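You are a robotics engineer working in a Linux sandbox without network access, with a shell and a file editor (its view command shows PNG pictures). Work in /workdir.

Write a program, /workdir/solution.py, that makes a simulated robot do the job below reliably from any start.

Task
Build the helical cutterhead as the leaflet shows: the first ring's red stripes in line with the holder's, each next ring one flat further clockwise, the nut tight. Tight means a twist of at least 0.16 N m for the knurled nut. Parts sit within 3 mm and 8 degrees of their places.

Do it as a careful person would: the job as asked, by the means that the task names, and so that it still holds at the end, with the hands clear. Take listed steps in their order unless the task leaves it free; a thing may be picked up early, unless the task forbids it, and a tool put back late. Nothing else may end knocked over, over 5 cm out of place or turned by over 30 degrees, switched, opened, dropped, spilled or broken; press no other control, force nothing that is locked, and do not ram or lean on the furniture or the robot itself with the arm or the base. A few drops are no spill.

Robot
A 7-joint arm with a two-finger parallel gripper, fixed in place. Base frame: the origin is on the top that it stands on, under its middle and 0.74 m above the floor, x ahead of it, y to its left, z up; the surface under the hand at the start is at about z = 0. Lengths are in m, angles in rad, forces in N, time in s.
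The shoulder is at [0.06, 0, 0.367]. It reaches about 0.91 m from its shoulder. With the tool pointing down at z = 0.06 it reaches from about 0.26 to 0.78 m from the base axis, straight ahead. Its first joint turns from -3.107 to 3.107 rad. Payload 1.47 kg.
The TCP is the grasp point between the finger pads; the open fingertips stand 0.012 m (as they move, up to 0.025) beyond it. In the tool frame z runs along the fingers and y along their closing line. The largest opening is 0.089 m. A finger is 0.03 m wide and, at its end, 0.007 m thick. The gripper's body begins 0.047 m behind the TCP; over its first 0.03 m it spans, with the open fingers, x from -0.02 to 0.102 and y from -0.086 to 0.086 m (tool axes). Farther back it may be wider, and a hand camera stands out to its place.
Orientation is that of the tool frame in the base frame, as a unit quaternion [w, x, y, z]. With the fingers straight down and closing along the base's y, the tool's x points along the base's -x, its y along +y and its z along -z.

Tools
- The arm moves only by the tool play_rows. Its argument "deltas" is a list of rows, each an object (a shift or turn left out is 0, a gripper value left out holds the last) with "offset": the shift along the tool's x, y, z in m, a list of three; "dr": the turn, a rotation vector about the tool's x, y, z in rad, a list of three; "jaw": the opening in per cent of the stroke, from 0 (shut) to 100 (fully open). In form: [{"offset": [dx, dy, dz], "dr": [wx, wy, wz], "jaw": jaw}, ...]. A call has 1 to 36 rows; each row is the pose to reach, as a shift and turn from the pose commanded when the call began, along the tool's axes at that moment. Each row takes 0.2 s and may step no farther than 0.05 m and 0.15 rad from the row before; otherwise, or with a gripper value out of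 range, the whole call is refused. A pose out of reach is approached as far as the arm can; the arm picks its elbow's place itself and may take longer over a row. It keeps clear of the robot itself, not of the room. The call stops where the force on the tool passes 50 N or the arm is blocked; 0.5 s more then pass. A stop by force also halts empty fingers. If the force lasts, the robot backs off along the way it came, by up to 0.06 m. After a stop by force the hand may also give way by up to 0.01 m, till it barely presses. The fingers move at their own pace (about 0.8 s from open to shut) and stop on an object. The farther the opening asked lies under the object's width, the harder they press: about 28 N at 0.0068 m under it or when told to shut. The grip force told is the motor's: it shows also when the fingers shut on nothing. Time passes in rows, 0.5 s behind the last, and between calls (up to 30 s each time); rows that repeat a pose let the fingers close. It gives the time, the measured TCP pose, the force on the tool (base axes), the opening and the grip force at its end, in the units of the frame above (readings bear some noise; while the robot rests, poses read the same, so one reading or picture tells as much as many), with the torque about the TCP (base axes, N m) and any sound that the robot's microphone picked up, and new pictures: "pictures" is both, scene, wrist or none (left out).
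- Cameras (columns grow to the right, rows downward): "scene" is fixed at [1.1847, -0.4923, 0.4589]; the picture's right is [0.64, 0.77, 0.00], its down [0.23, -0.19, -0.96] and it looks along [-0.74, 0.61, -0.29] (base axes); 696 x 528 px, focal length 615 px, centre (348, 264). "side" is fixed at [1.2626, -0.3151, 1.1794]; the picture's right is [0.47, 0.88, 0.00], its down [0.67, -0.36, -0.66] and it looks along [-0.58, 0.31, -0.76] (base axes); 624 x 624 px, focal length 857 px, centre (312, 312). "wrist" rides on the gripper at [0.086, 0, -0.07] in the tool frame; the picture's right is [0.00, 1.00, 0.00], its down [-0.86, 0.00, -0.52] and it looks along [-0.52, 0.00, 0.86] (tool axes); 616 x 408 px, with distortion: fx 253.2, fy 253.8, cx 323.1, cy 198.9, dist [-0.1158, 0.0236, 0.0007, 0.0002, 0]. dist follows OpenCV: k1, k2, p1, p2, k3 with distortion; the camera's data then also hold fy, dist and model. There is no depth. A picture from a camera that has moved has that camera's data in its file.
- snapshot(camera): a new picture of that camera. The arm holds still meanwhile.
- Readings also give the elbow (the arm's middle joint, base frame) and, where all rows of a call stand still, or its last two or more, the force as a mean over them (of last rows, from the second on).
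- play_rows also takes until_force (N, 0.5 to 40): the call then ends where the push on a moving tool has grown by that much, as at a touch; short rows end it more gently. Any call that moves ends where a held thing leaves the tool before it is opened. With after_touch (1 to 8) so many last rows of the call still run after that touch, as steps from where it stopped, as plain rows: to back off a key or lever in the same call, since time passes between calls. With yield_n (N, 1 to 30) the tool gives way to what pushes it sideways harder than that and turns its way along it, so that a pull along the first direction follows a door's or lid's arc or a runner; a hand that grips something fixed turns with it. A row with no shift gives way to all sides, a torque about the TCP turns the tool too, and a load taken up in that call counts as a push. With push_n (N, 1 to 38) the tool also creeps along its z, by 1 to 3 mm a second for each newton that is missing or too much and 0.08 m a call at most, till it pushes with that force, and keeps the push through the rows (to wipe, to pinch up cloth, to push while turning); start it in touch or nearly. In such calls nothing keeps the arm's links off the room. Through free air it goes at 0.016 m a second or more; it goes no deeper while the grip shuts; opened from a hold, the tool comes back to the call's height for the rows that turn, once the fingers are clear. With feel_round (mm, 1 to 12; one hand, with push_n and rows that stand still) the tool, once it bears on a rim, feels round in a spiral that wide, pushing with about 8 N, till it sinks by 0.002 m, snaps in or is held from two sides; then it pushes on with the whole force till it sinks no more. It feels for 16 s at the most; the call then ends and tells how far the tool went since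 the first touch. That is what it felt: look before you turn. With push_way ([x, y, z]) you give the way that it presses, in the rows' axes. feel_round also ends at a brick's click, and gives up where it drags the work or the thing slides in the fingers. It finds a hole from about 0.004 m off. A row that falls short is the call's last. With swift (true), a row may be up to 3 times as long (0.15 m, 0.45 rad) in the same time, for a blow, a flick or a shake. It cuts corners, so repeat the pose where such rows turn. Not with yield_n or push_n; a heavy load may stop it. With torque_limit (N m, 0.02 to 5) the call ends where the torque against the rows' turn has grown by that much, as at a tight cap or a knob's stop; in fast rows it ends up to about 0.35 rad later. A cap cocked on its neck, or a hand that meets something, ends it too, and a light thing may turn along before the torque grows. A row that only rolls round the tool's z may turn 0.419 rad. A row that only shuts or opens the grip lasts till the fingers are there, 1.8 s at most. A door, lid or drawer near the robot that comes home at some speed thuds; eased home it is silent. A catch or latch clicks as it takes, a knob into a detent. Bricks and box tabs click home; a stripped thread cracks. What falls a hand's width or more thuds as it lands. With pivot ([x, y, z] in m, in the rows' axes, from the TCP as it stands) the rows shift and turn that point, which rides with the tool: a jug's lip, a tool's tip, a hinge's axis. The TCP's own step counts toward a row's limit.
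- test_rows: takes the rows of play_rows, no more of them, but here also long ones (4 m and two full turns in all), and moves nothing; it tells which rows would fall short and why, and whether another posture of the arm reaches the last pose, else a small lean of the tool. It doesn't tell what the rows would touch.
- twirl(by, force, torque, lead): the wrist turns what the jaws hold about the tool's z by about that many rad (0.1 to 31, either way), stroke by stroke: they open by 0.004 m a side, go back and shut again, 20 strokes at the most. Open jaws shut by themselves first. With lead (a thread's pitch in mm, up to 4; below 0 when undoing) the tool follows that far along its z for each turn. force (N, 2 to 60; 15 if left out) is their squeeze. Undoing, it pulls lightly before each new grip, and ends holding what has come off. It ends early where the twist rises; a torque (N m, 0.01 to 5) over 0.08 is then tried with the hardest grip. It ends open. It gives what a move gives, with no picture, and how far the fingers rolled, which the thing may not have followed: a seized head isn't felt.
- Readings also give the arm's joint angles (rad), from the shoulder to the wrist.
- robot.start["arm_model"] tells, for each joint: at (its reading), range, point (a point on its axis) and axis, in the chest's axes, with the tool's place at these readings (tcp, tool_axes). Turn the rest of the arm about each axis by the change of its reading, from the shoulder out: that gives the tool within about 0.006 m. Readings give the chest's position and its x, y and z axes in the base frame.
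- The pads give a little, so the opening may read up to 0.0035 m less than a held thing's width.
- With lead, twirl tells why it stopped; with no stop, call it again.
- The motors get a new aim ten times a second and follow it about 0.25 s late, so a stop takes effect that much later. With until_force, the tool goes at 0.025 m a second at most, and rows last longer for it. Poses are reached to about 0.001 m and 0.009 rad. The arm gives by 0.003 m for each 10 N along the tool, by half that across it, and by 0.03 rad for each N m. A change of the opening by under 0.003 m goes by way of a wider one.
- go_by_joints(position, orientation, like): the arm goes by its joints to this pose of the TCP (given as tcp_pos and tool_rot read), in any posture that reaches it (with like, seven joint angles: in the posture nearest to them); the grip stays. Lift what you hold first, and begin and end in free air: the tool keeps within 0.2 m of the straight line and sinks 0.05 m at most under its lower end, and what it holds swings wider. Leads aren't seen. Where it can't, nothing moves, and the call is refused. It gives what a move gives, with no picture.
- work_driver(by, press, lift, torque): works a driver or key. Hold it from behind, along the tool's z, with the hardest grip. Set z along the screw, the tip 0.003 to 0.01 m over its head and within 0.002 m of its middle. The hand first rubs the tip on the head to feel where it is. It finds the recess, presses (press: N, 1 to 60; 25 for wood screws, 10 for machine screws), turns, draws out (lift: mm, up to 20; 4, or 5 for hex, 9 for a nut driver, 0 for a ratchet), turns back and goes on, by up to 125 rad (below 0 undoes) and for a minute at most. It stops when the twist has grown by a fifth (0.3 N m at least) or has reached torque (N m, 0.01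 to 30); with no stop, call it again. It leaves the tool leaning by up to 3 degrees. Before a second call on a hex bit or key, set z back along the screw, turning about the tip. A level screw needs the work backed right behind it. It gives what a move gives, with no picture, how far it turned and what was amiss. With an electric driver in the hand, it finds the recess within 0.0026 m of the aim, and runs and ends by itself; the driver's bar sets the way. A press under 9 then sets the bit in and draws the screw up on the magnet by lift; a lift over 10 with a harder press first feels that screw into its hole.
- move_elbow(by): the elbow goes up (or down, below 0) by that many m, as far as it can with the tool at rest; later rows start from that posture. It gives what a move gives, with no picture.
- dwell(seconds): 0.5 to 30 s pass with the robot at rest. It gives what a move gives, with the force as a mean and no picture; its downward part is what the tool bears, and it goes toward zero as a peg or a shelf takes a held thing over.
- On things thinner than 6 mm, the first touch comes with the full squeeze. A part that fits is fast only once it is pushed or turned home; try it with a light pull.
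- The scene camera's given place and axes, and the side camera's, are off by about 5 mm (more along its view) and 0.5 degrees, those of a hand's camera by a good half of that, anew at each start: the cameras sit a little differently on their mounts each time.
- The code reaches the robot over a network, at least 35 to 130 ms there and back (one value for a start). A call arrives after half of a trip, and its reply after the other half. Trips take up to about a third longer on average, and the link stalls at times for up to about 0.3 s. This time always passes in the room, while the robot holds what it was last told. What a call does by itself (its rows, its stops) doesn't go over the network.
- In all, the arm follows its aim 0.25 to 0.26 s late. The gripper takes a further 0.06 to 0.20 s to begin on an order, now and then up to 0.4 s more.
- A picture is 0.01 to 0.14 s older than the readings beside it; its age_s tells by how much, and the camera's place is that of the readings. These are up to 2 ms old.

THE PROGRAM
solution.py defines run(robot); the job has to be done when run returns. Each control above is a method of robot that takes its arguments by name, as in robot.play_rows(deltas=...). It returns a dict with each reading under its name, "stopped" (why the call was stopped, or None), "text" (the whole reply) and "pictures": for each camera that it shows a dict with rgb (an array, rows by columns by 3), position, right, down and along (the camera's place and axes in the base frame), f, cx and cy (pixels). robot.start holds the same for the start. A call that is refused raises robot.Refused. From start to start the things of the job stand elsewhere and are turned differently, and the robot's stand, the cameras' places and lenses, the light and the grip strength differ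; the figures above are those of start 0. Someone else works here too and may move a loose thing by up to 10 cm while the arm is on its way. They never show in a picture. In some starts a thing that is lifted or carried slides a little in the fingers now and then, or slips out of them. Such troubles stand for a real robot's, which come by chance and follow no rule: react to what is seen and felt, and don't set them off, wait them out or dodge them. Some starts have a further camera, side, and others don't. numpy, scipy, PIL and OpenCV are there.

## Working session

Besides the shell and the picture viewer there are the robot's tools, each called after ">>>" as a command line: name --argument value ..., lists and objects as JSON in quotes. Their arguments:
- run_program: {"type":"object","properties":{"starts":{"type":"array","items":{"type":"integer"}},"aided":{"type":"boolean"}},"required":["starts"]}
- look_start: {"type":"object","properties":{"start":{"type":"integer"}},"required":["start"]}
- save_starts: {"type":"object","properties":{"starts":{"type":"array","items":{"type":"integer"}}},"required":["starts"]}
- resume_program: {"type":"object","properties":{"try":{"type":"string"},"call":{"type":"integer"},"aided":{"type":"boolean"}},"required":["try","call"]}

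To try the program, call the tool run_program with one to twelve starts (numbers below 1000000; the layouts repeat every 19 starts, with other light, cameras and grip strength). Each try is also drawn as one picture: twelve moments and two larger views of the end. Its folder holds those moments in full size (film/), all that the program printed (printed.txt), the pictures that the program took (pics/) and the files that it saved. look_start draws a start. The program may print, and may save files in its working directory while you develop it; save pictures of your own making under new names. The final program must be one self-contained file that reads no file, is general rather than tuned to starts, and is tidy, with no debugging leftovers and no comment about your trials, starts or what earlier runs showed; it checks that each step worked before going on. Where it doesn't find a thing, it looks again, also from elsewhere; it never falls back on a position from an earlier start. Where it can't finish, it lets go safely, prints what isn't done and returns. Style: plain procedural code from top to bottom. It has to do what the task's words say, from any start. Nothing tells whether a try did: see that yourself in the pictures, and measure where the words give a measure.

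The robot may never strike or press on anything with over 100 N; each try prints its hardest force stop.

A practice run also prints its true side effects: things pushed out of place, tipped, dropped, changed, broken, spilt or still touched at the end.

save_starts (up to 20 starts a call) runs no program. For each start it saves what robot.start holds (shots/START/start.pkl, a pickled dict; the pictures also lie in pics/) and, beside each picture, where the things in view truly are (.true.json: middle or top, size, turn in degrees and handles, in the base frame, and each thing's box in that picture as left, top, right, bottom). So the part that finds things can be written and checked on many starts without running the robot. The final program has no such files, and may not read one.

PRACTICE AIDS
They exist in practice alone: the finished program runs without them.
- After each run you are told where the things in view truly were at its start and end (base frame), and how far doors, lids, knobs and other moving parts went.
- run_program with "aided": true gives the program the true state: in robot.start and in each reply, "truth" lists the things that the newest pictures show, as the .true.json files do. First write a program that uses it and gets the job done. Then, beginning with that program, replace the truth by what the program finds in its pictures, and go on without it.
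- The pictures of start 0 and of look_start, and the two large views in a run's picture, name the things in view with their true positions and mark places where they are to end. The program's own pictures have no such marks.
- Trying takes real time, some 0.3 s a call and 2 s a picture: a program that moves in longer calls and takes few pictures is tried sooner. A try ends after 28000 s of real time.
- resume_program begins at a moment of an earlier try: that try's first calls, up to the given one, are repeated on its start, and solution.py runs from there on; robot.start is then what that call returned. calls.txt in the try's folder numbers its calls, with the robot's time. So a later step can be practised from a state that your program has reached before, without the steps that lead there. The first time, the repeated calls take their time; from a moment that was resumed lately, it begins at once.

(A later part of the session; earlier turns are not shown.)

```bash
cd /workdir && sed -n 420,860p solution.py
```

```text
    """Corner points of the convex bodies that can hide the bench."""
    plate = corners(-PLATE * [1, 1, 0], PLATE) * [1.03, 1.04, 1]
    bodies = [on_holder(plate), *spindle()]
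    if job.leaflet is not None:
        side = np.array([[0, -0.004, 0], LEAFLET_TOP, [0, LEAFLET_DEPTH, 0]])
        wedge = np.vstack([side + [x, 0, 0] for x in (-LEAFLET_HALF - 0.004, LEAFLET_HALF + 0.004)])
        bodies.append(job.leaflet + wedge @ spin(job.leaflet_yaw).T)
    return bodies


def plate_template(yaw, cell):
    """Weights for a top view of the holder: its white plate against the bench, the screws and the stripes."""
    points = np.abs(level_grid((0, 0), 0, 0.09, cell) @ spin(yaw))
    x, y = points[..., 0], points[..., 1]
    weights = np.zeros(x.shape, np.float32)
    weights[(x < PLATE[0] + 0.012) & (y < PLATE[1] + 0.012)] = -1
    weights[(x < PLATE[0]) & (y < PLATE[1])] = 1
    weights[np.hypot(x, y) < 0.024] = 0
    weights[(x < 0.0045) & (np.abs(y - STRIPES[-1, 1]) < 0.009)] = -1
    weights[apart(points, SCREWS[-1]) < 0.0045] = -1
    return (weights / np.where(weights > 0, (weights > 0).sum(), (weights < 0).sum()) / 2).astype(np.float32)


def match_plate(picture, centre, half, cell, yaws):
    """Score, place and turn of the best match for the holder's plate."""
    grid = level_grid(centre, PLATE[2], half + 0.09, cell)
    colours, seen = sample(picture, grid)
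    light = brightness(colours).astype(np.float32)
    allowed = seen & (np.abs(grid[..., :2] - centre[:2]).max(axis=-1) <= half)
    matches = []
    for yaw in yaws:
        weights = plate_template(yaw, cell)
        mean, square = (cv2.filter2D(values, -1, np.abs(weights)) for values in (light, light * light))
        score = cv2.filter2D(light, -1, weights) / np.sqrt(np.maximum(square - mean * mean, 0) + 0.01) * allowed
        best = np.unravel_index(score.argmax(), score.shape)
        matches.append((score[best], grid[best] * [1, 1, 0], yaw))
    return max(matches, key=lambda match: match[0])


def spot_holder(picture):
    score, place, yaw = match_plate(picture, picture.tcp, 0.5, 0.003, np.arange(36) * math.pi / 36)
    around = sample(picture, level_grid(place, 0, 0.16, 0.004))
    job.holder, job.holder_yaw = place, yaw
    job.bench_tint = np.median(tint(around[0][around[1]]), axis=0)
    return score > 0.6


def leaflet_score(pictures, places, yaw):
    """How well paper lies inside, and bare bench outside, the lower part of a leaflet at each of the places."""
    along, slope = np.array([1.0, 0, 0]), LEAFLET_TOP / np.linalg.norm(LEAFLET_TOP)
    foot = np.linspace(-0.2, 0.2, 16)[:, None] * along
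    inside, outside = [foot + 0.008 * slope], [foot - [0, 0.006, 0]]
    for side in (-1, 1):
        edge = np.linspace(0.01, 0.12, 6)[:, None] * slope + side * LEAFLET_HALF * along
        inside.append(edge - side * 0.006 * along)
        outside.append(edge + side * 0.006 * along)
    points = places[:, None] + np.vstack(inside + outside) @ spin(yaw).T
    total, count = 0, 0
    for picture in pictures:
        colours, seen = sample(picture, points)
        (paper, bench), (paper_seen, bench_seen) = np.split(foreign(colours), 2, axis=1), np.split(seen, 2, axis=1)
        total = total + ((paper - bench) * (paper_seen & bench_seen)).sum(axis=1)
        count = count + (paper_seen & bench_seen).sum(axis=1)
    return total / (count + 10)


def spot_leaflet(pictures):
    """Looks for the leaflet along both long sides of the plate; the holder's y axis then points to it."""
    matches = []
    for side, skew in itertools.product((0, math.pi), np.radians(np.arange(-12, 13, 2))):
        yaw = job.holder_yaw + side + skew
        places = job.holder + level_grid((0, 0.22), 0, 0.14, 0.007).reshape(-1, 3) @ spin(yaw).T
        scores = leaflet_score(pictures, places, yaw)
        matches.append((scores.max(), places[scores.argmax()], yaw, side))
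    score, place, yaw, side = max(matches, key=lambda match: match[0])
    if score > 0.4:
        job.leaflet, job.leaflet_yaw, job.holder_yaw = place, yaw, job.holder_yaw + side
    return score > 0.4


# ---------------------------------------------------------------- seeing a part that has fallen badly

def unit_rows(vectors):
    return vectors / (np.linalg.norm(vectors, axis=-1, keepdims=True) + 1e-9)


def rims(kind):
    """A part's visible edges at any tilt: points and tangents along (across the view, towards the camera, its axis)."""
    size = SIZES[kind]
    radius = size.radius - (0.001 if kind == RING else 0)
    half = (size.height - (PULLEY_HUB if kind == PULLEY else 0)) / 2
    arcs = [(circle(radius, 24), half), (circle(size.bore, 16), half), (circle(radius, 12, 0, math.pi), -half)]
    rows = [[x, y, height, -ny, nx, 0] for arc, height in arcs for x, y, nx, ny in arc]
    return np.array(rows + [[side * radius, 0, share * half, 0, 0, 1] for side in (-1, 1) for share in (-0.7, 0.7)])


def rim_score(pictures, kind, middles, normals, probe):
    """From 0 to 1, how well the pictures show a part's edges, for each of several middles and axes."""
    edges, total, count = rims(kind), 0, 0
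    for picture in pictures:
        sight = unit_rows(camera_place(picture) - middles)
        front = normals * np.sign((normals * sight).sum(axis=1, keepdims=True))
        across = unit_rows(np.cross(sight, front))
        frames = np.stack([across, np.cross(front, across), front], axis=1)
        points = middles[:, None] + edges[:, :3] @ frames
        step = probe * unit_rows(np.cross(edges[:, 3:] @ frames, sight[:, None]))
        (one, one_seen), (other, other_seen) = sample(picture, points + step), sample(picture, points - step)
        seen = one_seen & other_seen
        total = total + (np.tanh(np.linalg.norm(shades(one) - shades(other), axis=-1) / 0.3) * seen).sum(axis=1)
        count = count + seen.sum(axis=1)
    return total / (count + 0.3 * len(edges))


def resting_poses(kind, centre):
    """Middles and axes of a part that lies flat, leans or stands on edge near a point, on the bench or on something."""
    ways = [(0.0, 0.0, base) for base in (0.0, 0.014, 0.024)]
    ways += [(tilt, side, 0.0) for tilt in (0.35, 0.65) for side in np.arange(8) * math.pi / 4]
    ways += [(math.pi / 2, side, base) for side in np.arange(12) * math.pi / 12 for base in (0.0, PLATE[2])]
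    grid = level_grid(centre, job.holder[2], 0.064, 0.004).reshape(-1, 3)
    for tilt, side, base in ways:
        normal = math.sin(tilt) * unit(side) + up(math.cos(tilt))
        yield grid + up(base + half_height(kind, tilt)), np.tile(normal, (len(grid), 1))


def posed(kind, middle, normal, score):
    axes = spin(math.atan2(normal[1], normal[0])) @ turned([0, math.acos(np.clip(normal[2], -1, 1)), 0])
    return SimpleNamespace(kind=kind, place=middle - normal * SIZES[kind].height / 2, axes=axes, score=score)


def refine(pictures, kind, middle, normal):
    steps = np.array(list(itertools.product((-1, 0, 1), repeat=5)))
    for span in (0.003, 0.002, 0.002, 0.001, 0.001, 0.0005):
        sideways = np.linalg.svd(normal[None])[2][1:]
        middles = middle + span * steps[:, :3]
        normals = unit_rows(normal + span / SIZES[kind].radius * steps[:, 3:] @ sideways)
        scores = rim_score(pictures, kind, middles, normals, max(span, 0.0012))
        middle, normal = middles[scores.argmax()], normals[scores.argmax()]
    return posed(kind, middle, normal, scores.max())


def body_of(thing):
    return thing.place + cylinder(SIZES[thing.kind].radius, SIZES[thing.kind].height) @ thing.axes.T


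def well_seen():
    """The loose parts that leave no doubt that they stand on the bench."""
    return [thing for thing in job.things if thing.score > 0.84 and apart(thing.place, job.trouble) > 0.02]


def spot_stray(pictures, kind, centre):
    """The best match for a part in any pose near a point, clear of the holder and not yet tried twice; or None."""
    others = [thing.place + 1.12 * (body_of(thing) - thing.place)
              for thing in well_seen() if apart(thing.place, centre) < 0.15]
    stripes = [on_holder(mark + corners((-0.005, -0.01, 0), (0.005, 0.01, 0))) for mark in STRIPES]
    for picture, body in itertools.product(pictures, spindle() + stripes + others):
        hide(picture, body)
    guesses = []
    for middles, normals in resting_poses(kind, centre):
        scores = rim_score(pictures, kind, middles, normals, 0.0025)
        guesses.append((scores.max(), middles[scores.argmax()], normals[scores.argmax()]))
    guesses.sort(key=lambda guess: -guess[0])
    strays = [refine(pictures, kind, middle, normal) for _, middle, normal in guesses[:16]]
    strays = [stray for stray in strays if stray.score > 0.6
              and sum(apart(middle_of(stray), place) < 0.008 for place in job.tried) < 2
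              and min(room_distance(body_of(stray), []), body_of(stray)[:, 2].min()) > -0.007]
    return max(strays, key=lambda stray: stray.score, default=None)


def suspects():
    """Places where a part may lie unrecognised: that of the last trouble, patches that aren't bare bench, the plate."""
    odd = job.mapped & ~job.bare
    for thing in well_seen():
        odd &= apart(job.map, thing.place) > SIZES[thing.kind].radius + 0.015
    labels, count = ndimage.label(odd, np.ones((3, 3)))
    patches = [job.map[labels == label] for label in range(1, count + 1)]
    places = [job.trouble] + [patch.mean(axis=0) for patch in patches if 3 <= len(patch) <= 80]
    places += [on_holder(np.array([x, y, 0])) for x in (-0.045, 0.045) for y in (-0.03, 0.03)]
    return sorted((place * [1, 1, 0] for place in places), key=lambda place: apart(place, job.trouble))


# ---------------------------------------------------------------- room for the hand

def wrist_of(pose):
    fingers = hand_axes(pose)[:, 2]
    back = pose[:3] - 0.247 * fingers
    outward = back - SHOULDER - (back - SHOULDER) @ fingers * fingers
    return back - 0.076 * outward / np.linalg.norm(outward)


def elbow_of(pose):
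    """Where the elbow is when it stands as high as it can."""
    wrist = wrist_of(pose)
    span = np.linalg.norm(wrist - SHOULDER)
    bend = math.acos(np.clip((UPPER_ARM ** 2 + span ** 2 - FOREARM ** 2) / (2 * UPPER_ARM * span), -1, 1))
    slope = math.asin((wrist - SHOULDER)[2] / span) + bend
    return SHOULDER + UPPER_ARM * (math.cos(slope) * unit(bearing_of(wrist)) + up(math.sin(slope)))


def wall_distance(points):
    """How far the points keep from the space behind the leaflet."""
    if job.leaflet is None:
        return math.inf
    return LEAFLET_DEPTH - np.max((points - job.leaflet) @ unit(job.leaflet_yaw + math.pi / 2))


def within_reach(pose, margin=0.0):
    flange = pose[:3] - 0.17 * hand_axes(pose)[:, 2]
    return (ARM_FOLD < np.linalg.norm(wrist_of(pose) - SHOULDER) < ARM_REACH - margin
            and apart(flange, SHOULDER) > 0.165 + 4 * margin
            and wall_distance(elbow_of(pose)) > ELBOW_ROOM + margin
            and abs(pose[3] - bearing_of(pose)) < (2.7 if pose[4] == 0 else 2.2 if pose[4] < 0.8 else 0.35))


def hull(opening):
    """Points all over the fingers, and all over the gripper's body and its camera, in the tool frame."""
    def fill(low, high, spacing):
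        counts = np.ceil(np.abs(np.subtract(high, low)) / spacing).astype(int) + 1
        return np.array(list(itertools.product(*map(np.linspace, low, high, counts))))
    return (np.vstack([fill(low, high, 0.011) for low, high in finger_boxes(opening)]),
            np.vstack([fill(low, high, 0.02) for low, high in BODY]))


def box_distance(points, half_x, half_y, top):
    return np.maximum(np.maximum(np.abs(points[:, 0]) - half_x, np.abs(points[:, 1]) - half_y), points[:, 2] - top)


def post_distance(points, centre, radius, top):
    return np.maximum(apart(points, centre) - radius, points[:, 2] - top)


def room_distance(points, things):
    """How near the points come to the holder, the leaflet, the space behind it, and the things."""
    distances = [box_distance((points - job.holder) @ spin(job.holder_yaw), *PLATE),
                 post_distance(points, job.holder, 0.027, job.stack),
                 post_distance(points, job.holder, 0.013, SHAFT_TOP)]
    if job.leaflet is not None:
        local = (points - job.leaflet) @ spin(job.leaflet_yaw)
        face = np.cross([1, 0, 0], LEAFLET_TOP) / np.linalg.norm(LEAFLET_TOP)
        distances.append(np.maximum(local @ face, box_distance(local, LEAFLET_HALF, 1, LEAFLET_TOP[2])) - 0.005)
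    distances += [post_distance(points, thing.place, SIZES[thing.kind].radius + 0.001, SIZES[thing.kind].height + 0.002)
                  for thing in things]
    return min(wall_distance(points), *(distance.min() for distance in distances))


def stand_distance(points):
    """How near the points come to the zones round the robot's foot, the plate that overhangs it, column and pole."""
    plate = np.maximum(box_distance(points - [0.0025, 0.0475, 0], 0.1375, 0.1825, 0.115), 0.055 - points[:, 2])
    posts = [((0.0, 0.0), 0.125, 0.1), (SHOULDER, 0.07, 0.45), ((-0.08, 0.16), 0.035, 1.5)]
    return min(plate.min(), *(post_distance(points, np.array(at), radius, top).min() for at, radius, top in posts))


def clearance(poses, shape, things):
    """The least gap that the hand and the forearm leave at these poses."""
    fingers = np.vstack([pose[:3] + shape[0] @ hand_axes(pose).T for pose in poses])
    body = np.vstack([pose[:3] + shape[1] @ hand_axes(pose).T for pose in poses])
    forearm = np.vstack([np.linspace(wrist_of(pose), SHOULDER + up(0.15), 16)[:9] for pose in poses])
    hand = np.vstack([fingers, body])
    near = [thing for thing in things if apart(thing.place, poses[0]) < 0.2]
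    return min(room_distance(hand, near), stand_distance(hand), body[:, 2].min() - 0.005,
               room_distance(forearm, []) - 0.055)


# ---------------------------------------------------------------- moving

def note(reply):
    job.reply, job.tcp = reply, np.array(reply["tcp_pos"])
    job.tool = Rotation.from_quat(np.roll(reply["tool_rot"], -1)).as_matrix()
    return reply


def rows_for(poses, opening=None):
    """Rows count from the pose last commanded, which is kept in job.aim and job.aim_axes."""
    grip = {} if opening is None else {"jaw": 100 * min(opening / STROKE, 1.0)}
    rows = [np.array([(pose[:3] - job.aim) @ job.aim_axes,
                      Rotation.from_matrix(job.aim_axes.T @ hand_axes(pose)).as_rotvec()]) for pose in poses]
    count = math.ceil(max(np.linalg.norm(rows[0], axis=1) / [0.048, 0.145]))
    bridge = [rows[0] * k / count for k in range(1, count)]
    return [{"offset": shift.tolist(), "dr": turn.tolist(), **grip} for shift, turn in bridge + rows]


def adopt():
    """Takes the measured pose for the commanded one, after a call that the robot steered itself."""
    job.aim, job.aim_axes, job.adrift = job.tcp, job.tool, True
    heading = math.atan2(job.tool[0, 1], -job.tool[1, 1])
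    lean = math.atan2(job.tool[:, 2] @ unit(heading), -job.tool[2, 2])
    job.pose = hand_pose(job.tcp, heading, 0.05 * round(lean / 0.05))


def play(poses, opening=None, **options):
    """Plays one row for each pose; false if a touch ended a descent early."""
    reply = note(job.robot.play_rows(deltas=rows_for(poses, opening), **options))
    goal, stop = poses[-1], reply["stopped"] or ""
    twist = Rotation.from_matrix(job.tool.T @ hand_axes(goal)).magnitude()
    if "on the row's line" in stop:
        way = goal - job.pose
        goal = job.pose + way * ((job.tcp - job.pose[:3]) @ way[:3]) / max(way[:3] @ way[:3], 1e-9)
    elif stop or "out of reach" in reply["text"] or np.linalg.norm(job.tcp - goal[:3]) > 0.012 or twist > 0.08:
        adopt()
        raise Setback(stop or "a pose was out of reach")
    job.pose, job.aim, job.aim_axes = goal, goal[:3], hand_axes(goal)
    return not stop


def line(start, end, stride=0.04):
    count = math.ceil(max(np.linalg.norm((end - start)[:3]) / stride, np.linalg.norm((end - start)[3:]) / 0.12, 1))
    return list(np.linspace(start, end, count + 1)[1:])


def above(pose, height=HOVER):
    """The pose this much higher; beside the robot's overhanging plate, it is drawn back along the fingers."""
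    slant = math.tan(pose[4]) if stand_distance(pose[None, :3]) < 0.06 else 0.0
    return raised(pose, height) - [*(height * slant * unit(pose[3])), 0, 0]


def gate(pose):
    """The pose at travelling height from which the hand comes down to this one."""
    over = raised(pose, max(TRAVEL - pose[2], 0))
    outward = np.array([*unit(bearing_of(pose)), 0, 0])
    for shift in sorted(np.arange(-0.3, 0.3, 0.01), key=abs):
        moved = over + shift * outward
        unfolded = apart(pose, SHOULDER) + shift > 0.2 and np.linalg.norm(wrist_of(moved) - SHOULDER) > 0.21
        if unfolded and within_reach(moved, 0.02):
            return moved
    return over


def sweep(start, end):
    """Poses on a way that is nearly straight but keeps off the robot's column and leaves room for the elbow."""
    ends = np.array([[bearing_of(p), apart(p, SHOULDER), *p[2:]] for p in (start, end)])
    bow = (1 - math.cos((ends[1, 0] - ends[0, 0]) / 2)) * ends[:, 1].mean()
    for count in itertools.count(1):
        poses = []
        for share in np.linspace(0, 1, count + 1):
            bearing, radius, *rest = ends[0] + share * (ends[1] - ends[0])
            radius = max(radius - 4 * share * (1 - share) * bow, min(0.3 + 0.2 * max(rest[-1], 0), radius))
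            poses.append(np.array([*(SHOULDER + radius * unit(bearing))[:2], *rest]))
        if all(len(line(a, b)) == 1 for a, b in zip(poses, poses[1:])):
            poses[1:-1] = map(gate, poses[1:-1])
            return [pose for a, b in zip(poses, poses[1:]) for pose in line(a, b)]


def way_clearance(pose, shape):
    """The least gap on the way down to a pose; none if the arm can't follow that way."""
    way = [pose] + line(pose, gate(pose), 0.05)
    return clearance(way, shape, []) if all(map(within_reach, way)) else 0.0


def follow(poses, opening=None):
    """Where the elbow could swing against the wall, it is checked every few rows and raised if it strays that way."""
    count = 22 if wall_distance(SHOULDER) > UPPER_ARM + 0.12 else 4
    for first in range(0, len(poses), count):
        play(poses[first:first + count], opening)
        if wall_distance(job.reply["elbow"]) < min(ELBOW_ROOM + 0.04, wall_distance(elbow_of(job.pose)) - 0.02):
            note(job.robot.move_elbow(by=0.3))


def move(pose, opening=None):
    follow(line(job.pose, pose), opening)


def jump(pose):
    """Goes by the joints, elbow up, which also sets the commanded pose anew; by rows if the joints find no way."""
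    bearing = bearing_of(pose)
    turn = np.roll(Rotation.from_matrix(hand_axes(pose)).as_quat(), 1)
    try:
        reply = note(job.robot.go_by_joints(position=pose[:3].tolist(), orientation=turn.tolist(),
                                            like=[bearing, 0.0, 0.0, 1.9, 0.0, 1.2, bearing - pose[3]]))
    except job.robot.Refused:
        move(pose)
        return
    job.pose, job.aim, job.aim_axes, job.adrift = pose, pose[:3], hand_axes(pose), False
    if reply["stopped"]:
        adopt()
        raise Setback(reply["stopped"])


def untangle():
    """Sets the posture anew, high over the bench, if the shoulder or the wrist has rolled over."""
    joints = job.reply["joint angles"]
    if abs(joints[2]) < 1.5 and abs(joints[4]) < 2.0:
        return
    start, bearing = gate(job.pose), bearing_of(job.pose)
    high = np.array([*(SHOULDER + 0.42 * unit(bearing))[:2], 0.42, bearing, 0.3])
    try:
        follow(line(job.pose, start) + sweep(start, high))
    except Setback:
        if job.tcp[2] < SHAFT_TOP:
            raise
    jump(high)


def travel(pose, opening=None):
    """Up, across and down to a pose; an elbow that has wandered to the side is raised on the way."""
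    untangle()
    start, end = gate(job.pose), gate(pose)
    follow(line(job.pose, start) + sweep(start, end), opening)
    if abs((job.reply["elbow"] - SHOULDER) @ unit(bearing_of(wrist_of(end)) + math.pi / 2)) > 0.06:
        note(job.robot.move_elbow(by=0.3))
    if job.adrift:
        jump(end)
    if not np.allclose(end, pose):
        move(pose)


def rise(height):
    """Goes up, if the TCP is under this height."""
    move(above(job.pose, max(height - job.pose[2], 0)))


def rows_in_reach(poses):
    return "fall short" not in job.robot.test_rows(deltas=rows_for(poses))["text"]


def back_off():
    """If the way up is barred, takes a short step to where the hand has most room."""
    if rows_in_reach(line(job.pose, gate(job.pose))):
        return
    shape = hull(job.reply["grip_width"])
    steps = [above(job.pose)] + [raised(job.pose, 0.005) + [*(0.03 * unit(k * math.pi / 4)), 0, 0] for k in range(8)]
    for pose in sorted(steps, key=lambda pose: -clearance([pose], shape, job.things))[:3]:
        if rows_in_reach([pose]):
            move(pose)
            return


def lower(pose, force):
    """Goes down to a pose; false if the hand feels this force before."""
    return play(line(job.pose, pose, 0.005), until_force=force)


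def set_fingers(opening):
    play([job.pose], opening)
    return job.reply["grip_width"]


def look():
    play([job.pose], pictures="wrist")
    return picture_of(job.reply)


def pictures_from(poses):
```

```bash
cd /workdir && sed -n 860,1295p solution.py
```

```text
def pictures_from(poses):
    pictures = []
    for pose in poses:
        try:
            travel(pose, STROKE)
            pictures.append(look())
        except Setback as setback:
            print(f"A view is left out: {setback}.")
    return pictures


def lookout(point):
    """A pose at travelling height from which the camera looks down on a point."""
    bearing, distance = bearing_of(point), apart(point, SHOULDER)
    for radius in np.arange(np.clip(distance - 0.06, 0.27, 0.6), 0.605, 0.01):
        lean = min(math.atan2(distance - radius - 0.086, 0.39) + 0.33, 0.75)
        pose = np.array([*(SHOULDER + radius * unit(bearing))[:2], TRAVEL, bearing, lean])
        if wall_distance(elbow_of(pose)) > ELBOW_ROOM + 0.02:
            break
    return pose


def can_look_at(point):
    return (apart(point, SHOULDER) < 1.0 and abs(bearing_of(point)) < 2.3
            and clearance([lookout(point)], hull(STROKE), []) > 0)


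def look_at(point):
    travel(lookout(point), STROKE)
    picture = look()
    survey(picture)
    return picture


def viewpoint(point, side, height):
    """A pose from which the camera looks at a point obliquely, from this side and height."""
    eye = point + 0.6 * height * unit(side) + up(height)
    heading = bearing_of(eye)
    lean = 0.3 + math.atan2((point - eye) @ unit(heading), height)
    return hand_pose(eye - hand_axes([0, 0, 0, heading, lean]) @ EYE, heading, lean)


def look_round(point):
    """Pictures of a place from all sides that the hand can get to, each from as near as it can, and from above."""
    pictures, shape = [], hull(STROKE)
    for side in bearing_of(point) + np.array([0.8, 2.4, -2.4, -0.8]):
        poses = [pose for pose in (viewpoint(point, side, height) for height in (0.2, 0.26, 0.33, 0.42))
                 if within_reach(pose, 0.01) and way_clearance(pose, shape) > 0.012]
        pictures += pictures_from(poses[:1])
    return pictures + [look_at(point)]


# ---------------------------------------------------------------- getting one's bearings

def begin(robot):
    job.robot, job.stack, job.leaflet, job.things, job.held = robot, STEPS[0].seat, None, [], None
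    job.map = level_grid(SHOULDER, 0.012, 0.95, 0.01)
    job.bare, job.mapped = np.zeros((2, *job.map.shape[:2]), bool)
    note(robot.start)
    job.drawn_eye_axes = job.tool.T @ camera_axes(robot.start["pictures"]["wrist"])
    job.eye, job.eye_axes = EYE, job.drawn_eye_axes
    job.trouble = job.tcp
    adopt()


def find_holder():
    found = spot_holder(picture_of(job.robot.start))
    first = bearing_of(job.holder if found else job.tcp)
    jump(np.array([*(SHOULDER + 0.35 * unit(first))[:2], 0.4, first, 0.3]))
    if found and spot_holder(look()):
        return
    for distance, swing in itertools.product((0.42, 0.65), (0, 0.7, -0.7, 1.4, -1.4)):
        travel(raised(lookout(SHOULDER + distance * unit(first + swing)), 0.08))
        if spot_holder(look()):
            return
    raise Setback("the holder wasn't found")


def mark_pixel(picture, centre, red):
    """The middle of a screw or a stripe near this point, if it is seen whole."""
    grid = level_grid(centre, centre[2], 0.014 if red else 0.009, 0.00025)
    colours, seen = sample(picture, grid)
    values = colours[..., 0] - colours[..., 1] if red else -colours.mean(axis=-1)
    ground, peak = np.percentile(values, (50, 96))
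    labels = ndimage.label(ndimage.binary_fill_holes(values > (ground + peak) / 2))[0]
    blob = labels == labels[len(grid) // 2, len(grid) // 2]
    area = blob.sum() * 0.25 ** 2
    whole = seen[blob].all() and blob[1:-1, 1:-1].sum() == blob.sum()
    if whole and peak - ground > 25 and (130 < area < 190 if red else 50 < area < 95):
        return project(picture, grid[blob].mean(axis=0))
    return None


def calibrate(pictures):
    """Fits the camera's mount and the holder's pose to the plate's marks; tells how many marks agree."""
    marks, sights = np.vstack([SCREWS, STRIPES]), []
    for picture in pictures:
        _, place, yaw = match_plate(picture, job.holder, 0.02, 0.001, job.holder_yaw + np.arange(-4, 5) * 0.02)
        for index, mark in enumerate(marks):
            pixel = mark_pixel(picture, place + spin(yaw) @ mark, index >= len(SCREWS))
            if pixel is not None:
                sights.append((picture, mark, pixel))

    def misses(values):
        job.eye, job.eye_axes = EYE + values[:3], job.drawn_eye_axes @ turned(values[3:6])
        job.holder, job.holder_yaw = values[6:9], values[9]
        expected = [0.2 * values[:3] / 0.004, 0.2 * values[3:6] / 0.007, 0.2 * values[8:9] / 0.002]
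        return np.concatenate(expected + [project(picture, on_holder(mark)) - pixel for picture, mark, pixel in sights])

    guess = np.array([0, 0, 0, 0, 0, 0, *job.holder, job.holder_yaw])
    left = misses(least_squares(misses, guess, loss="soft_l1", f_scale=0.3, x_scale=0.001).x)
    return (np.abs(left[7:].reshape(-1, 2)).max(axis=1) < 1).sum()


def look_round_holder(views):
    """Pictures from those of the views (heading, lean, forward, aside, height) that the hand can take."""
    poses = []
    for turn, lean, forward, aside, height in views:
        heading = bearing_of(job.holder) + turn
        poses.append(hand_pose(job.holder + spin(heading) @ [forward, aside, height], heading, lean))
    return pictures_from(pose for pose in poses if within_reach(pose, 0.01)
                         and (pose[2] - job.holder[2] > SHAFT_TOP + 0.1 or clearance([pose], hull(STROKE), []) > 0.012))


def measure_bench():
    """Finds the holder and the leaflet, and calibrates the camera on the holder: from high up, then from close by."""
    find_holder()
    high = look_round_holder([(0, 0.3, -0.03, 0.18, TRAVEL), (0, 0.3, -0.03, -0.18, TRAVEL), (0, 0.5, 0, 0, 0.4),
                              (1.6, 0.2, 0, 0, TRAVEL), (-1.6, 0.2, 0, 0, TRAVEL)])
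    calibrate(high)
    if not spot_leaflet(high):
        sides = [look_at(on_holder(np.array([0, y, 0]))) for y in (-0.18, 0.18)]
        if not spot_leaflet(high + sides):
            raise Setback("the leaflet wasn't found")
    low = look_round_holder([(-1.9, 0, 0, 0, 0.18), (-1.9, -0.6, 0.06, 0, 0.2), (0, 0, 0, 0, 0.18),
                             (1.9, -0.6, 0.06, 0, 0.2), (1.9, 0, 0, 0, 0.18)])
    if calibrate(high + low) < 12:
        raise Setback("the holder couldn't be measured")
    for picture in high:
        survey(picture)


# ---------------------------------------------------------------- picking up

LEANS = np.arange(-5, 6) * 0.15
DRAG = 0.04


def opening_for(kind):
    return 2 * SIZES[kind].radius + 0.011


def grip_pose(thing, heading, lean):
    """A leaning hand holds the part nearer to the pads' lower corner."""
    size = SIZES[thing.kind]
    along = -0.012 * np.clip(lean / 0.6, -1, 1)
    contact = middle_of(thing) + up(size.lift - size.height / 2 + (0.015 - abs(along)) * abs(math.sin(lean)))
    offset = hand_axes([0, 0, 0, heading, lean]) @ [along, 0, fingertip(2 * size.radius)]
    return hand_pose(contact - offset, heading, lean)


def besides(thing):
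    return [other for other in job.things if other is not thing]


def feasible(thing, poses, shut=False):
    """Those of the poses at a part that are in reach and leave room all the way down, the best first."""
    shape, rated = hull(0.0 if shut else opening_for(thing.kind)), []
    for pose in poses:
        if within_reach(pose) and within_reach(above(pose)):
            gap = clearance([pose, above(pose, HOVER / 2)], shape, besides(thing))
            if gap > 0.002:
                gap = min(gap, way_clearance(above(pose), shape))
            if gap > 0.002:
                rated.append((3 * abs(pose[4]) + 0.1 * abs(pose[3] - bearing_of(pose)) - min(gap, 0.012) / 0.012, pose))
    return [pose for _, pose in sorted(rated, key=lambda item: item[0])]


def plan_grips(thing, headings, leans):
    return feasible(thing, [grip_pose(thing, heading, lean) for heading in headings for lean in leans])


def square_grips(thing):
    """Grips from straight above with which the part can go on the shaft; a ring is taken by its cutters' flats."""
    yaw = yaw_of(thing.axes)
    headings = yaw + np.arange(0, 2 * math.pi, math.pi / 2 if thing.kind == RING else math.pi / 18)
    if thing.kind == PULLEY:
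        headings = headings[np.abs(wrap(headings - yaw + job.holder_yaw - bearing_of(job.holder))) < 2.4]
    return plan_grips(thing, headings, [0.0])


def leaning_grips(thing):
    return plan_grips(thing, bearing_of(thing.place) + np.arange(-12, 13) * math.pi / 18, LEANS)


def come_over(grips, opening):
    """Brings the hand over the first of the grips that the arm can really go down to."""
    for _ in range(8):
        if not grips:
            break
        pose = grips[0]
        travel(gate(pose), opening)
        if rows_in_reach(line(job.pose, above(pose)) + [pose]):
            move(above(pose))
            return pose
        grips = [other for other in grips if other[4] != pose[4] or abs(other[3] - pose[3]) > 0.8]
    return None


def in_hand(picture, thing):
    return SimpleNamespace(kind=thing.kind, place=(thing.place - picture.tcp) @ picture.tool,
                           axes=picture.tool.T @ thing.axes)


def held_at(tcp, tool):
    return SimpleNamespace(kind=job.held.kind, place=tcp + tool @ job.held.place, axes=tool @ job.held.axes)


def pick(thing, grips):
    """Takes hold of a part with one of the grips; false if the arm reaches none of them."""
    size, job.trouble = SIZES[thing.kind], thing.place
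    pose = come_over(grips, opening_for(thing.kind))
    if pose is None:
        return False
    seen = locate(look(), thing.kind, thing.place)
    job.things = besides(thing)
    if seen is None or apart(seen.place, thing.place) > 0.006:
        raise Setback(f"the {thing.kind} isn't where it was seen")
    turn = wrap(yaw_of(seen.axes) - yaw_of(thing.axes), math.pi / 2) if thing.kind == RING else 0.0
    pose = grip_pose(seen, pose[3] + turn, pose[4])
    move(above(pose, 0.035))
    if not lower(pose, 8) and job.pose[2] > pose[2] + 0.002:
        raise Setback(f"a finger met something beside the {thing.kind}")
    width = set_fingers(0.0)
    picture = look()
    seen = fit(picture, seen, [0.004, 0.004, 0, 0, 0, 0.15 if thing.kind in PERIODS else 0])
    if not -0.005 < width - 2 * size.radius < 0.004:
        raise Setback(f"the fingers didn't close on the {thing.kind}")
    job.held = in_hand(picture, seen)
    move(above(job.pose))
    return True


def close_on(part, grip):
    """Goes down to a grip, or to a touch, and closes on a part whose pose is known."""
    lower(grip, 8)
    set_fingers(0.0)
    job.held = in_hand(job, part)
    if not holding():
        raise Setback(f"the fingers didn't close on the {part.kind}")


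def free_spots(near, lean):
    """Places with bare bench all round that the hand reaches well, with this lean and from above; the nearest first."""
    radius = apart(job.map, SHOULDER)
    room = np.minimum(ndimage.distance_transform_edt(job.bare) * 0.01, 0.08)
    good = (room > 0.045) & (radius > 0.28 + 0.2 * max(lean, 0)) & (radius < 0.62) & (apart(job.map, job.holder) > 0.14)
    spots = job.map[good] * [1, 1, 0] + up(job.holder[2])
    return spots[np.argsort(apart(spots, near) - 15 * room[good])]


def setting_pose(spot, heading, lean):
    """The hand's pose at which the held part, or a fingertip, touches the bench at this spot."""
    axes = hand_axes([0, 0, 0, heading, lean])
    part = held_at(np.zeros(3), axes)
    middle = middle_of(part)
    tips = (corners(*finger_boxes(2 * SIZES[part.kind].radius)[0]) @ axes[2]).min()
    lowest = min(middle[2] - half_height(part.kind, tilt_of(part.axes)), tips)
    return hand_pose(spot - [*middle[:2], lowest], heading, lean)


def put_down(lean):
    """Sets the held part down on a free spot, with this lean of the hand."""
    spots = free_spots(job.tcp, lean)
    while len(spots):
        spot, spots = spots[0], spots[apart(spots, spots[0]) > 0.05]
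        if any(apart(other.place, spot) < 0.085 for other in job.things):
            continue
        headings = bearing_of(spot) + np.arange(-6, 7) * 0.3
        pose = come_over(feasible(job.held, [setting_pose(spot, heading, lean) for heading in headings]), None)
        if pose is None:
            continue
        lower(above(pose, -0.004), 4)
        if job.pose[2] < pose[2] + 0.008:
            let_go()
            job.trouble = spot
            move(above(pose))
            return spot
        move(above(pose))
    raise Setback(f"there is no free place for the {job.held.kind}")


def pressing_pose(thing, heading, lean):
    """The shut fingertips, or their lower corner, on the middle of a part's top."""
    top = middle_of(thing) + up(half_height(thing.kind, tilt_of(thing.axes)))
    offset = hand_axes([0, 0, 0, heading, lean]) @ [-0.015 * np.sign(lean), 0, fingertip(0.0)]
    return hand_pose(top - offset, heading, lean)


def pressing_poses(thing):
    """Poses that press on a part's middle or, if none of these has room, near its rim."""
    headings = bearing_of(thing.place) + np.arange(-12, 13) * math.pi / 18
    poses = [pressing_pose(thing, heading, lean) for heading in headings for lean in LEANS]
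    rim = [0.7 * SIZES[thing.kind].radius * unit(k * math.pi / 4) for k in range(8)]
    return (feasible(thing, poses, shut=True)
            or feasible(thing, [pose + [*offset, 0, 0] for pose in poses for offset in rim], shut=True))


def drags(thing):
    """Shifts along which a part meets nothing, each with the poses that can drag it; first those towards free bench."""
    poses, body, spots = pressing_poses(thing), body_of(thing), free_spots(thing.place, 0.0)
    gap = min(room_distance(body, besides(thing)), 0.002) - 0.001
    shifts = [DRAG * unit(k * math.pi / 12) for k in range(24)]
    for shift in sorted(shifts, key=lambda shift: apart(spots, thing.place + shift).min(initial=1.0)):
        if all(room_distance(body + share * shift, besides(thing)) > gap for share in (0.25, 0.5, 0.75, 1.0)):
            yield shift, [pose for pose in poses
                          if all(feasible(thing, [pose + [*share * shift, 0, 0]], shut=True) for share in (0.5, 1.0))]


def drag(thing):
    """Moves a part that no grip fits, by pressing lightly on its top; gives its new place."""
    for shift, poses in drags(thing):
        pose = come_over(poses, 0.0)
        if pose is not None:
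            lower(above(pose, -0.012), 3)
            move(raised(job.pose, -0.002))
            follow(line(job.pose, job.pose + [*shift, 0, 0], 0.004))
            rise(pose[2] + HOVER)
            job.things, job.trouble = besides(thing), thing.place + shift
            return job.trouble
    raise Setback(f"the {thing.kind} can't be reached")


def holding():
    return job.held is not None and job.reply["grip_width"] > 2 * SIZES[job.held.kind].radius - 0.006


def let_go():
    set_fingers(opening_for(job.held.kind))
    job.held = None


# ---------------------------------------------------------------- setting up a part that has fallen badly

def find_stray(kind, places):
    """Looks round the places in turn until it is sure of a part of this kind; else gives the best match."""
    strays = []
    while places and not any(stray.score > 0.67 for stray in strays):
        place, places = places[0], [other for other in places if apart(other, places[0]) > 0.04]
        if can_look_at(place):
            strays += filter(None, [spot_stray(look_round(place), kind, place)])
    return max(strays, key=lambda stray: stray.score, default=None)


def righting(stray, grip):
    """The lean that brings a part, held with this grip, nearest to upright, and the tilt that is then left."""
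    top = stray.axes[:, 2]
    tilt = math.pi if top[2] < -0.9 else math.atan2(top @ unit(grip[3]), top[2])
    lean = np.clip(grip[4] + tilt, -0.6, 0.97)
    return lean, abs(grip[4] + tilt - lean)


def righting_grips(stray):
    """Grips across a part whose closing line is level; first those after which it can fall upright."""
    headings = yaw_of(stray.axes) + np.arange(0, 2 * math.pi, math.pi / 12 if abs(stray.axes[2, 2]) > 0.98 else math.pi)
    poses = [grip_pose(stray, heading, lean) for heading in headings for lean in LEANS]
    for height in (0.003, 0.006, 0.009):
        grips = feasible(stray, [raised(pose, height) for pose in poses])
        if grips:
            return sorted(grips, key=lambda grip: max(round(righting(stray, grip)[1], 1), 0.6))
    return []


def stand_up(stray, top):
    """Stands a part on a free spot, with the face up that now points to top. To turn over, it goes on edge first."""
    for _ in range(6):
        if stray is None:
            return
        kind, middle = stray.kind, middle_of(stray)
        stray = posed(kind, middle, stray.axes[:, 2] * np.sign(stray.axes[:, 2] @ top), stray.score)
        job.things = [thing for thing in job.things if apart(thing.place, middle) > 0.02]
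        job.tried.append(middle)
        grip = come_over(righting_grips(stray), opening_for(kind))
        if grip is None:
            spot = drag(stray)
        else:
            close_on(stray, grip)
            move(above(job.pose))
            travel(lookout(job.tcp))
            held, spot = job.held, put_down(righting(stray, grip)[0])
            top = job.tool @ held.axes[:, 2]
        look_at(spot)
        if any(thing.score > 0.8 and apart(thing.place, spot) < 0.06 for thing in known(kind)):
            return
        stray = find_stray(kind, suspects()[:3])
        if stray is not None and abs(stray.axes[2, 2]) > 0.9:
            top = up(-1)


# ---------------------------------------------------------------- fetching

def search(kind):
    """Looks over the bench, outwards from the holder, until a part of this kind is known; false if none is."""
    places = [on_holder(np.array([x, y, 0.0])) for y in (0.0, -0.24, 0.2) for x in (0.0, 0.26, -0.26, 0.52, -0.52)]
    for place in sorted(filter(can_look_at, places), key=lambda place: apart(place, job.holder)):
        if not known(kind):
            look_at(place)
    return bool(known(kind))


def known(kind):
    return [thing for thing in job.things if thing.kind == kind]


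def choose(kind):
    """The part to take next: one that has room for the fingers, and near the shaft before that grows thick."""
    things = sorted(known(kind), key=lambda thing: apart(thing.place, job.holder))
    if not things:
        raise Setback(f"no {kind} was found")
    return next((thing for grips in (square_grips, leaning_grips) for thing in things if grips(thing)), things[0])


def fetch(kind):
    """Ends with a part of this kind held from straight above; one that can't be taken so is first stood up or moved."""
    job.misses += 1
    if job.misses % 3 == 0 or not search(kind):
        stand_up(find_stray(kind, suspects()[:12]), up(1))
    place = choose(kind).place
    for _ in range(4):
        look_at(place)
        thing = min(known(kind), key=lambda thing: apart(thing.place, place), default=None)
        if thing is None or apart(thing.place, place) > 0.12:
            raise Setback(f"the {kind} isn't where it was seen")
        if pick(thing, square_grips(thing)):
            return
        place = put_down(job.pose[4]) if pick(thing, leaning_grips(thing)) else drag(thing)
```

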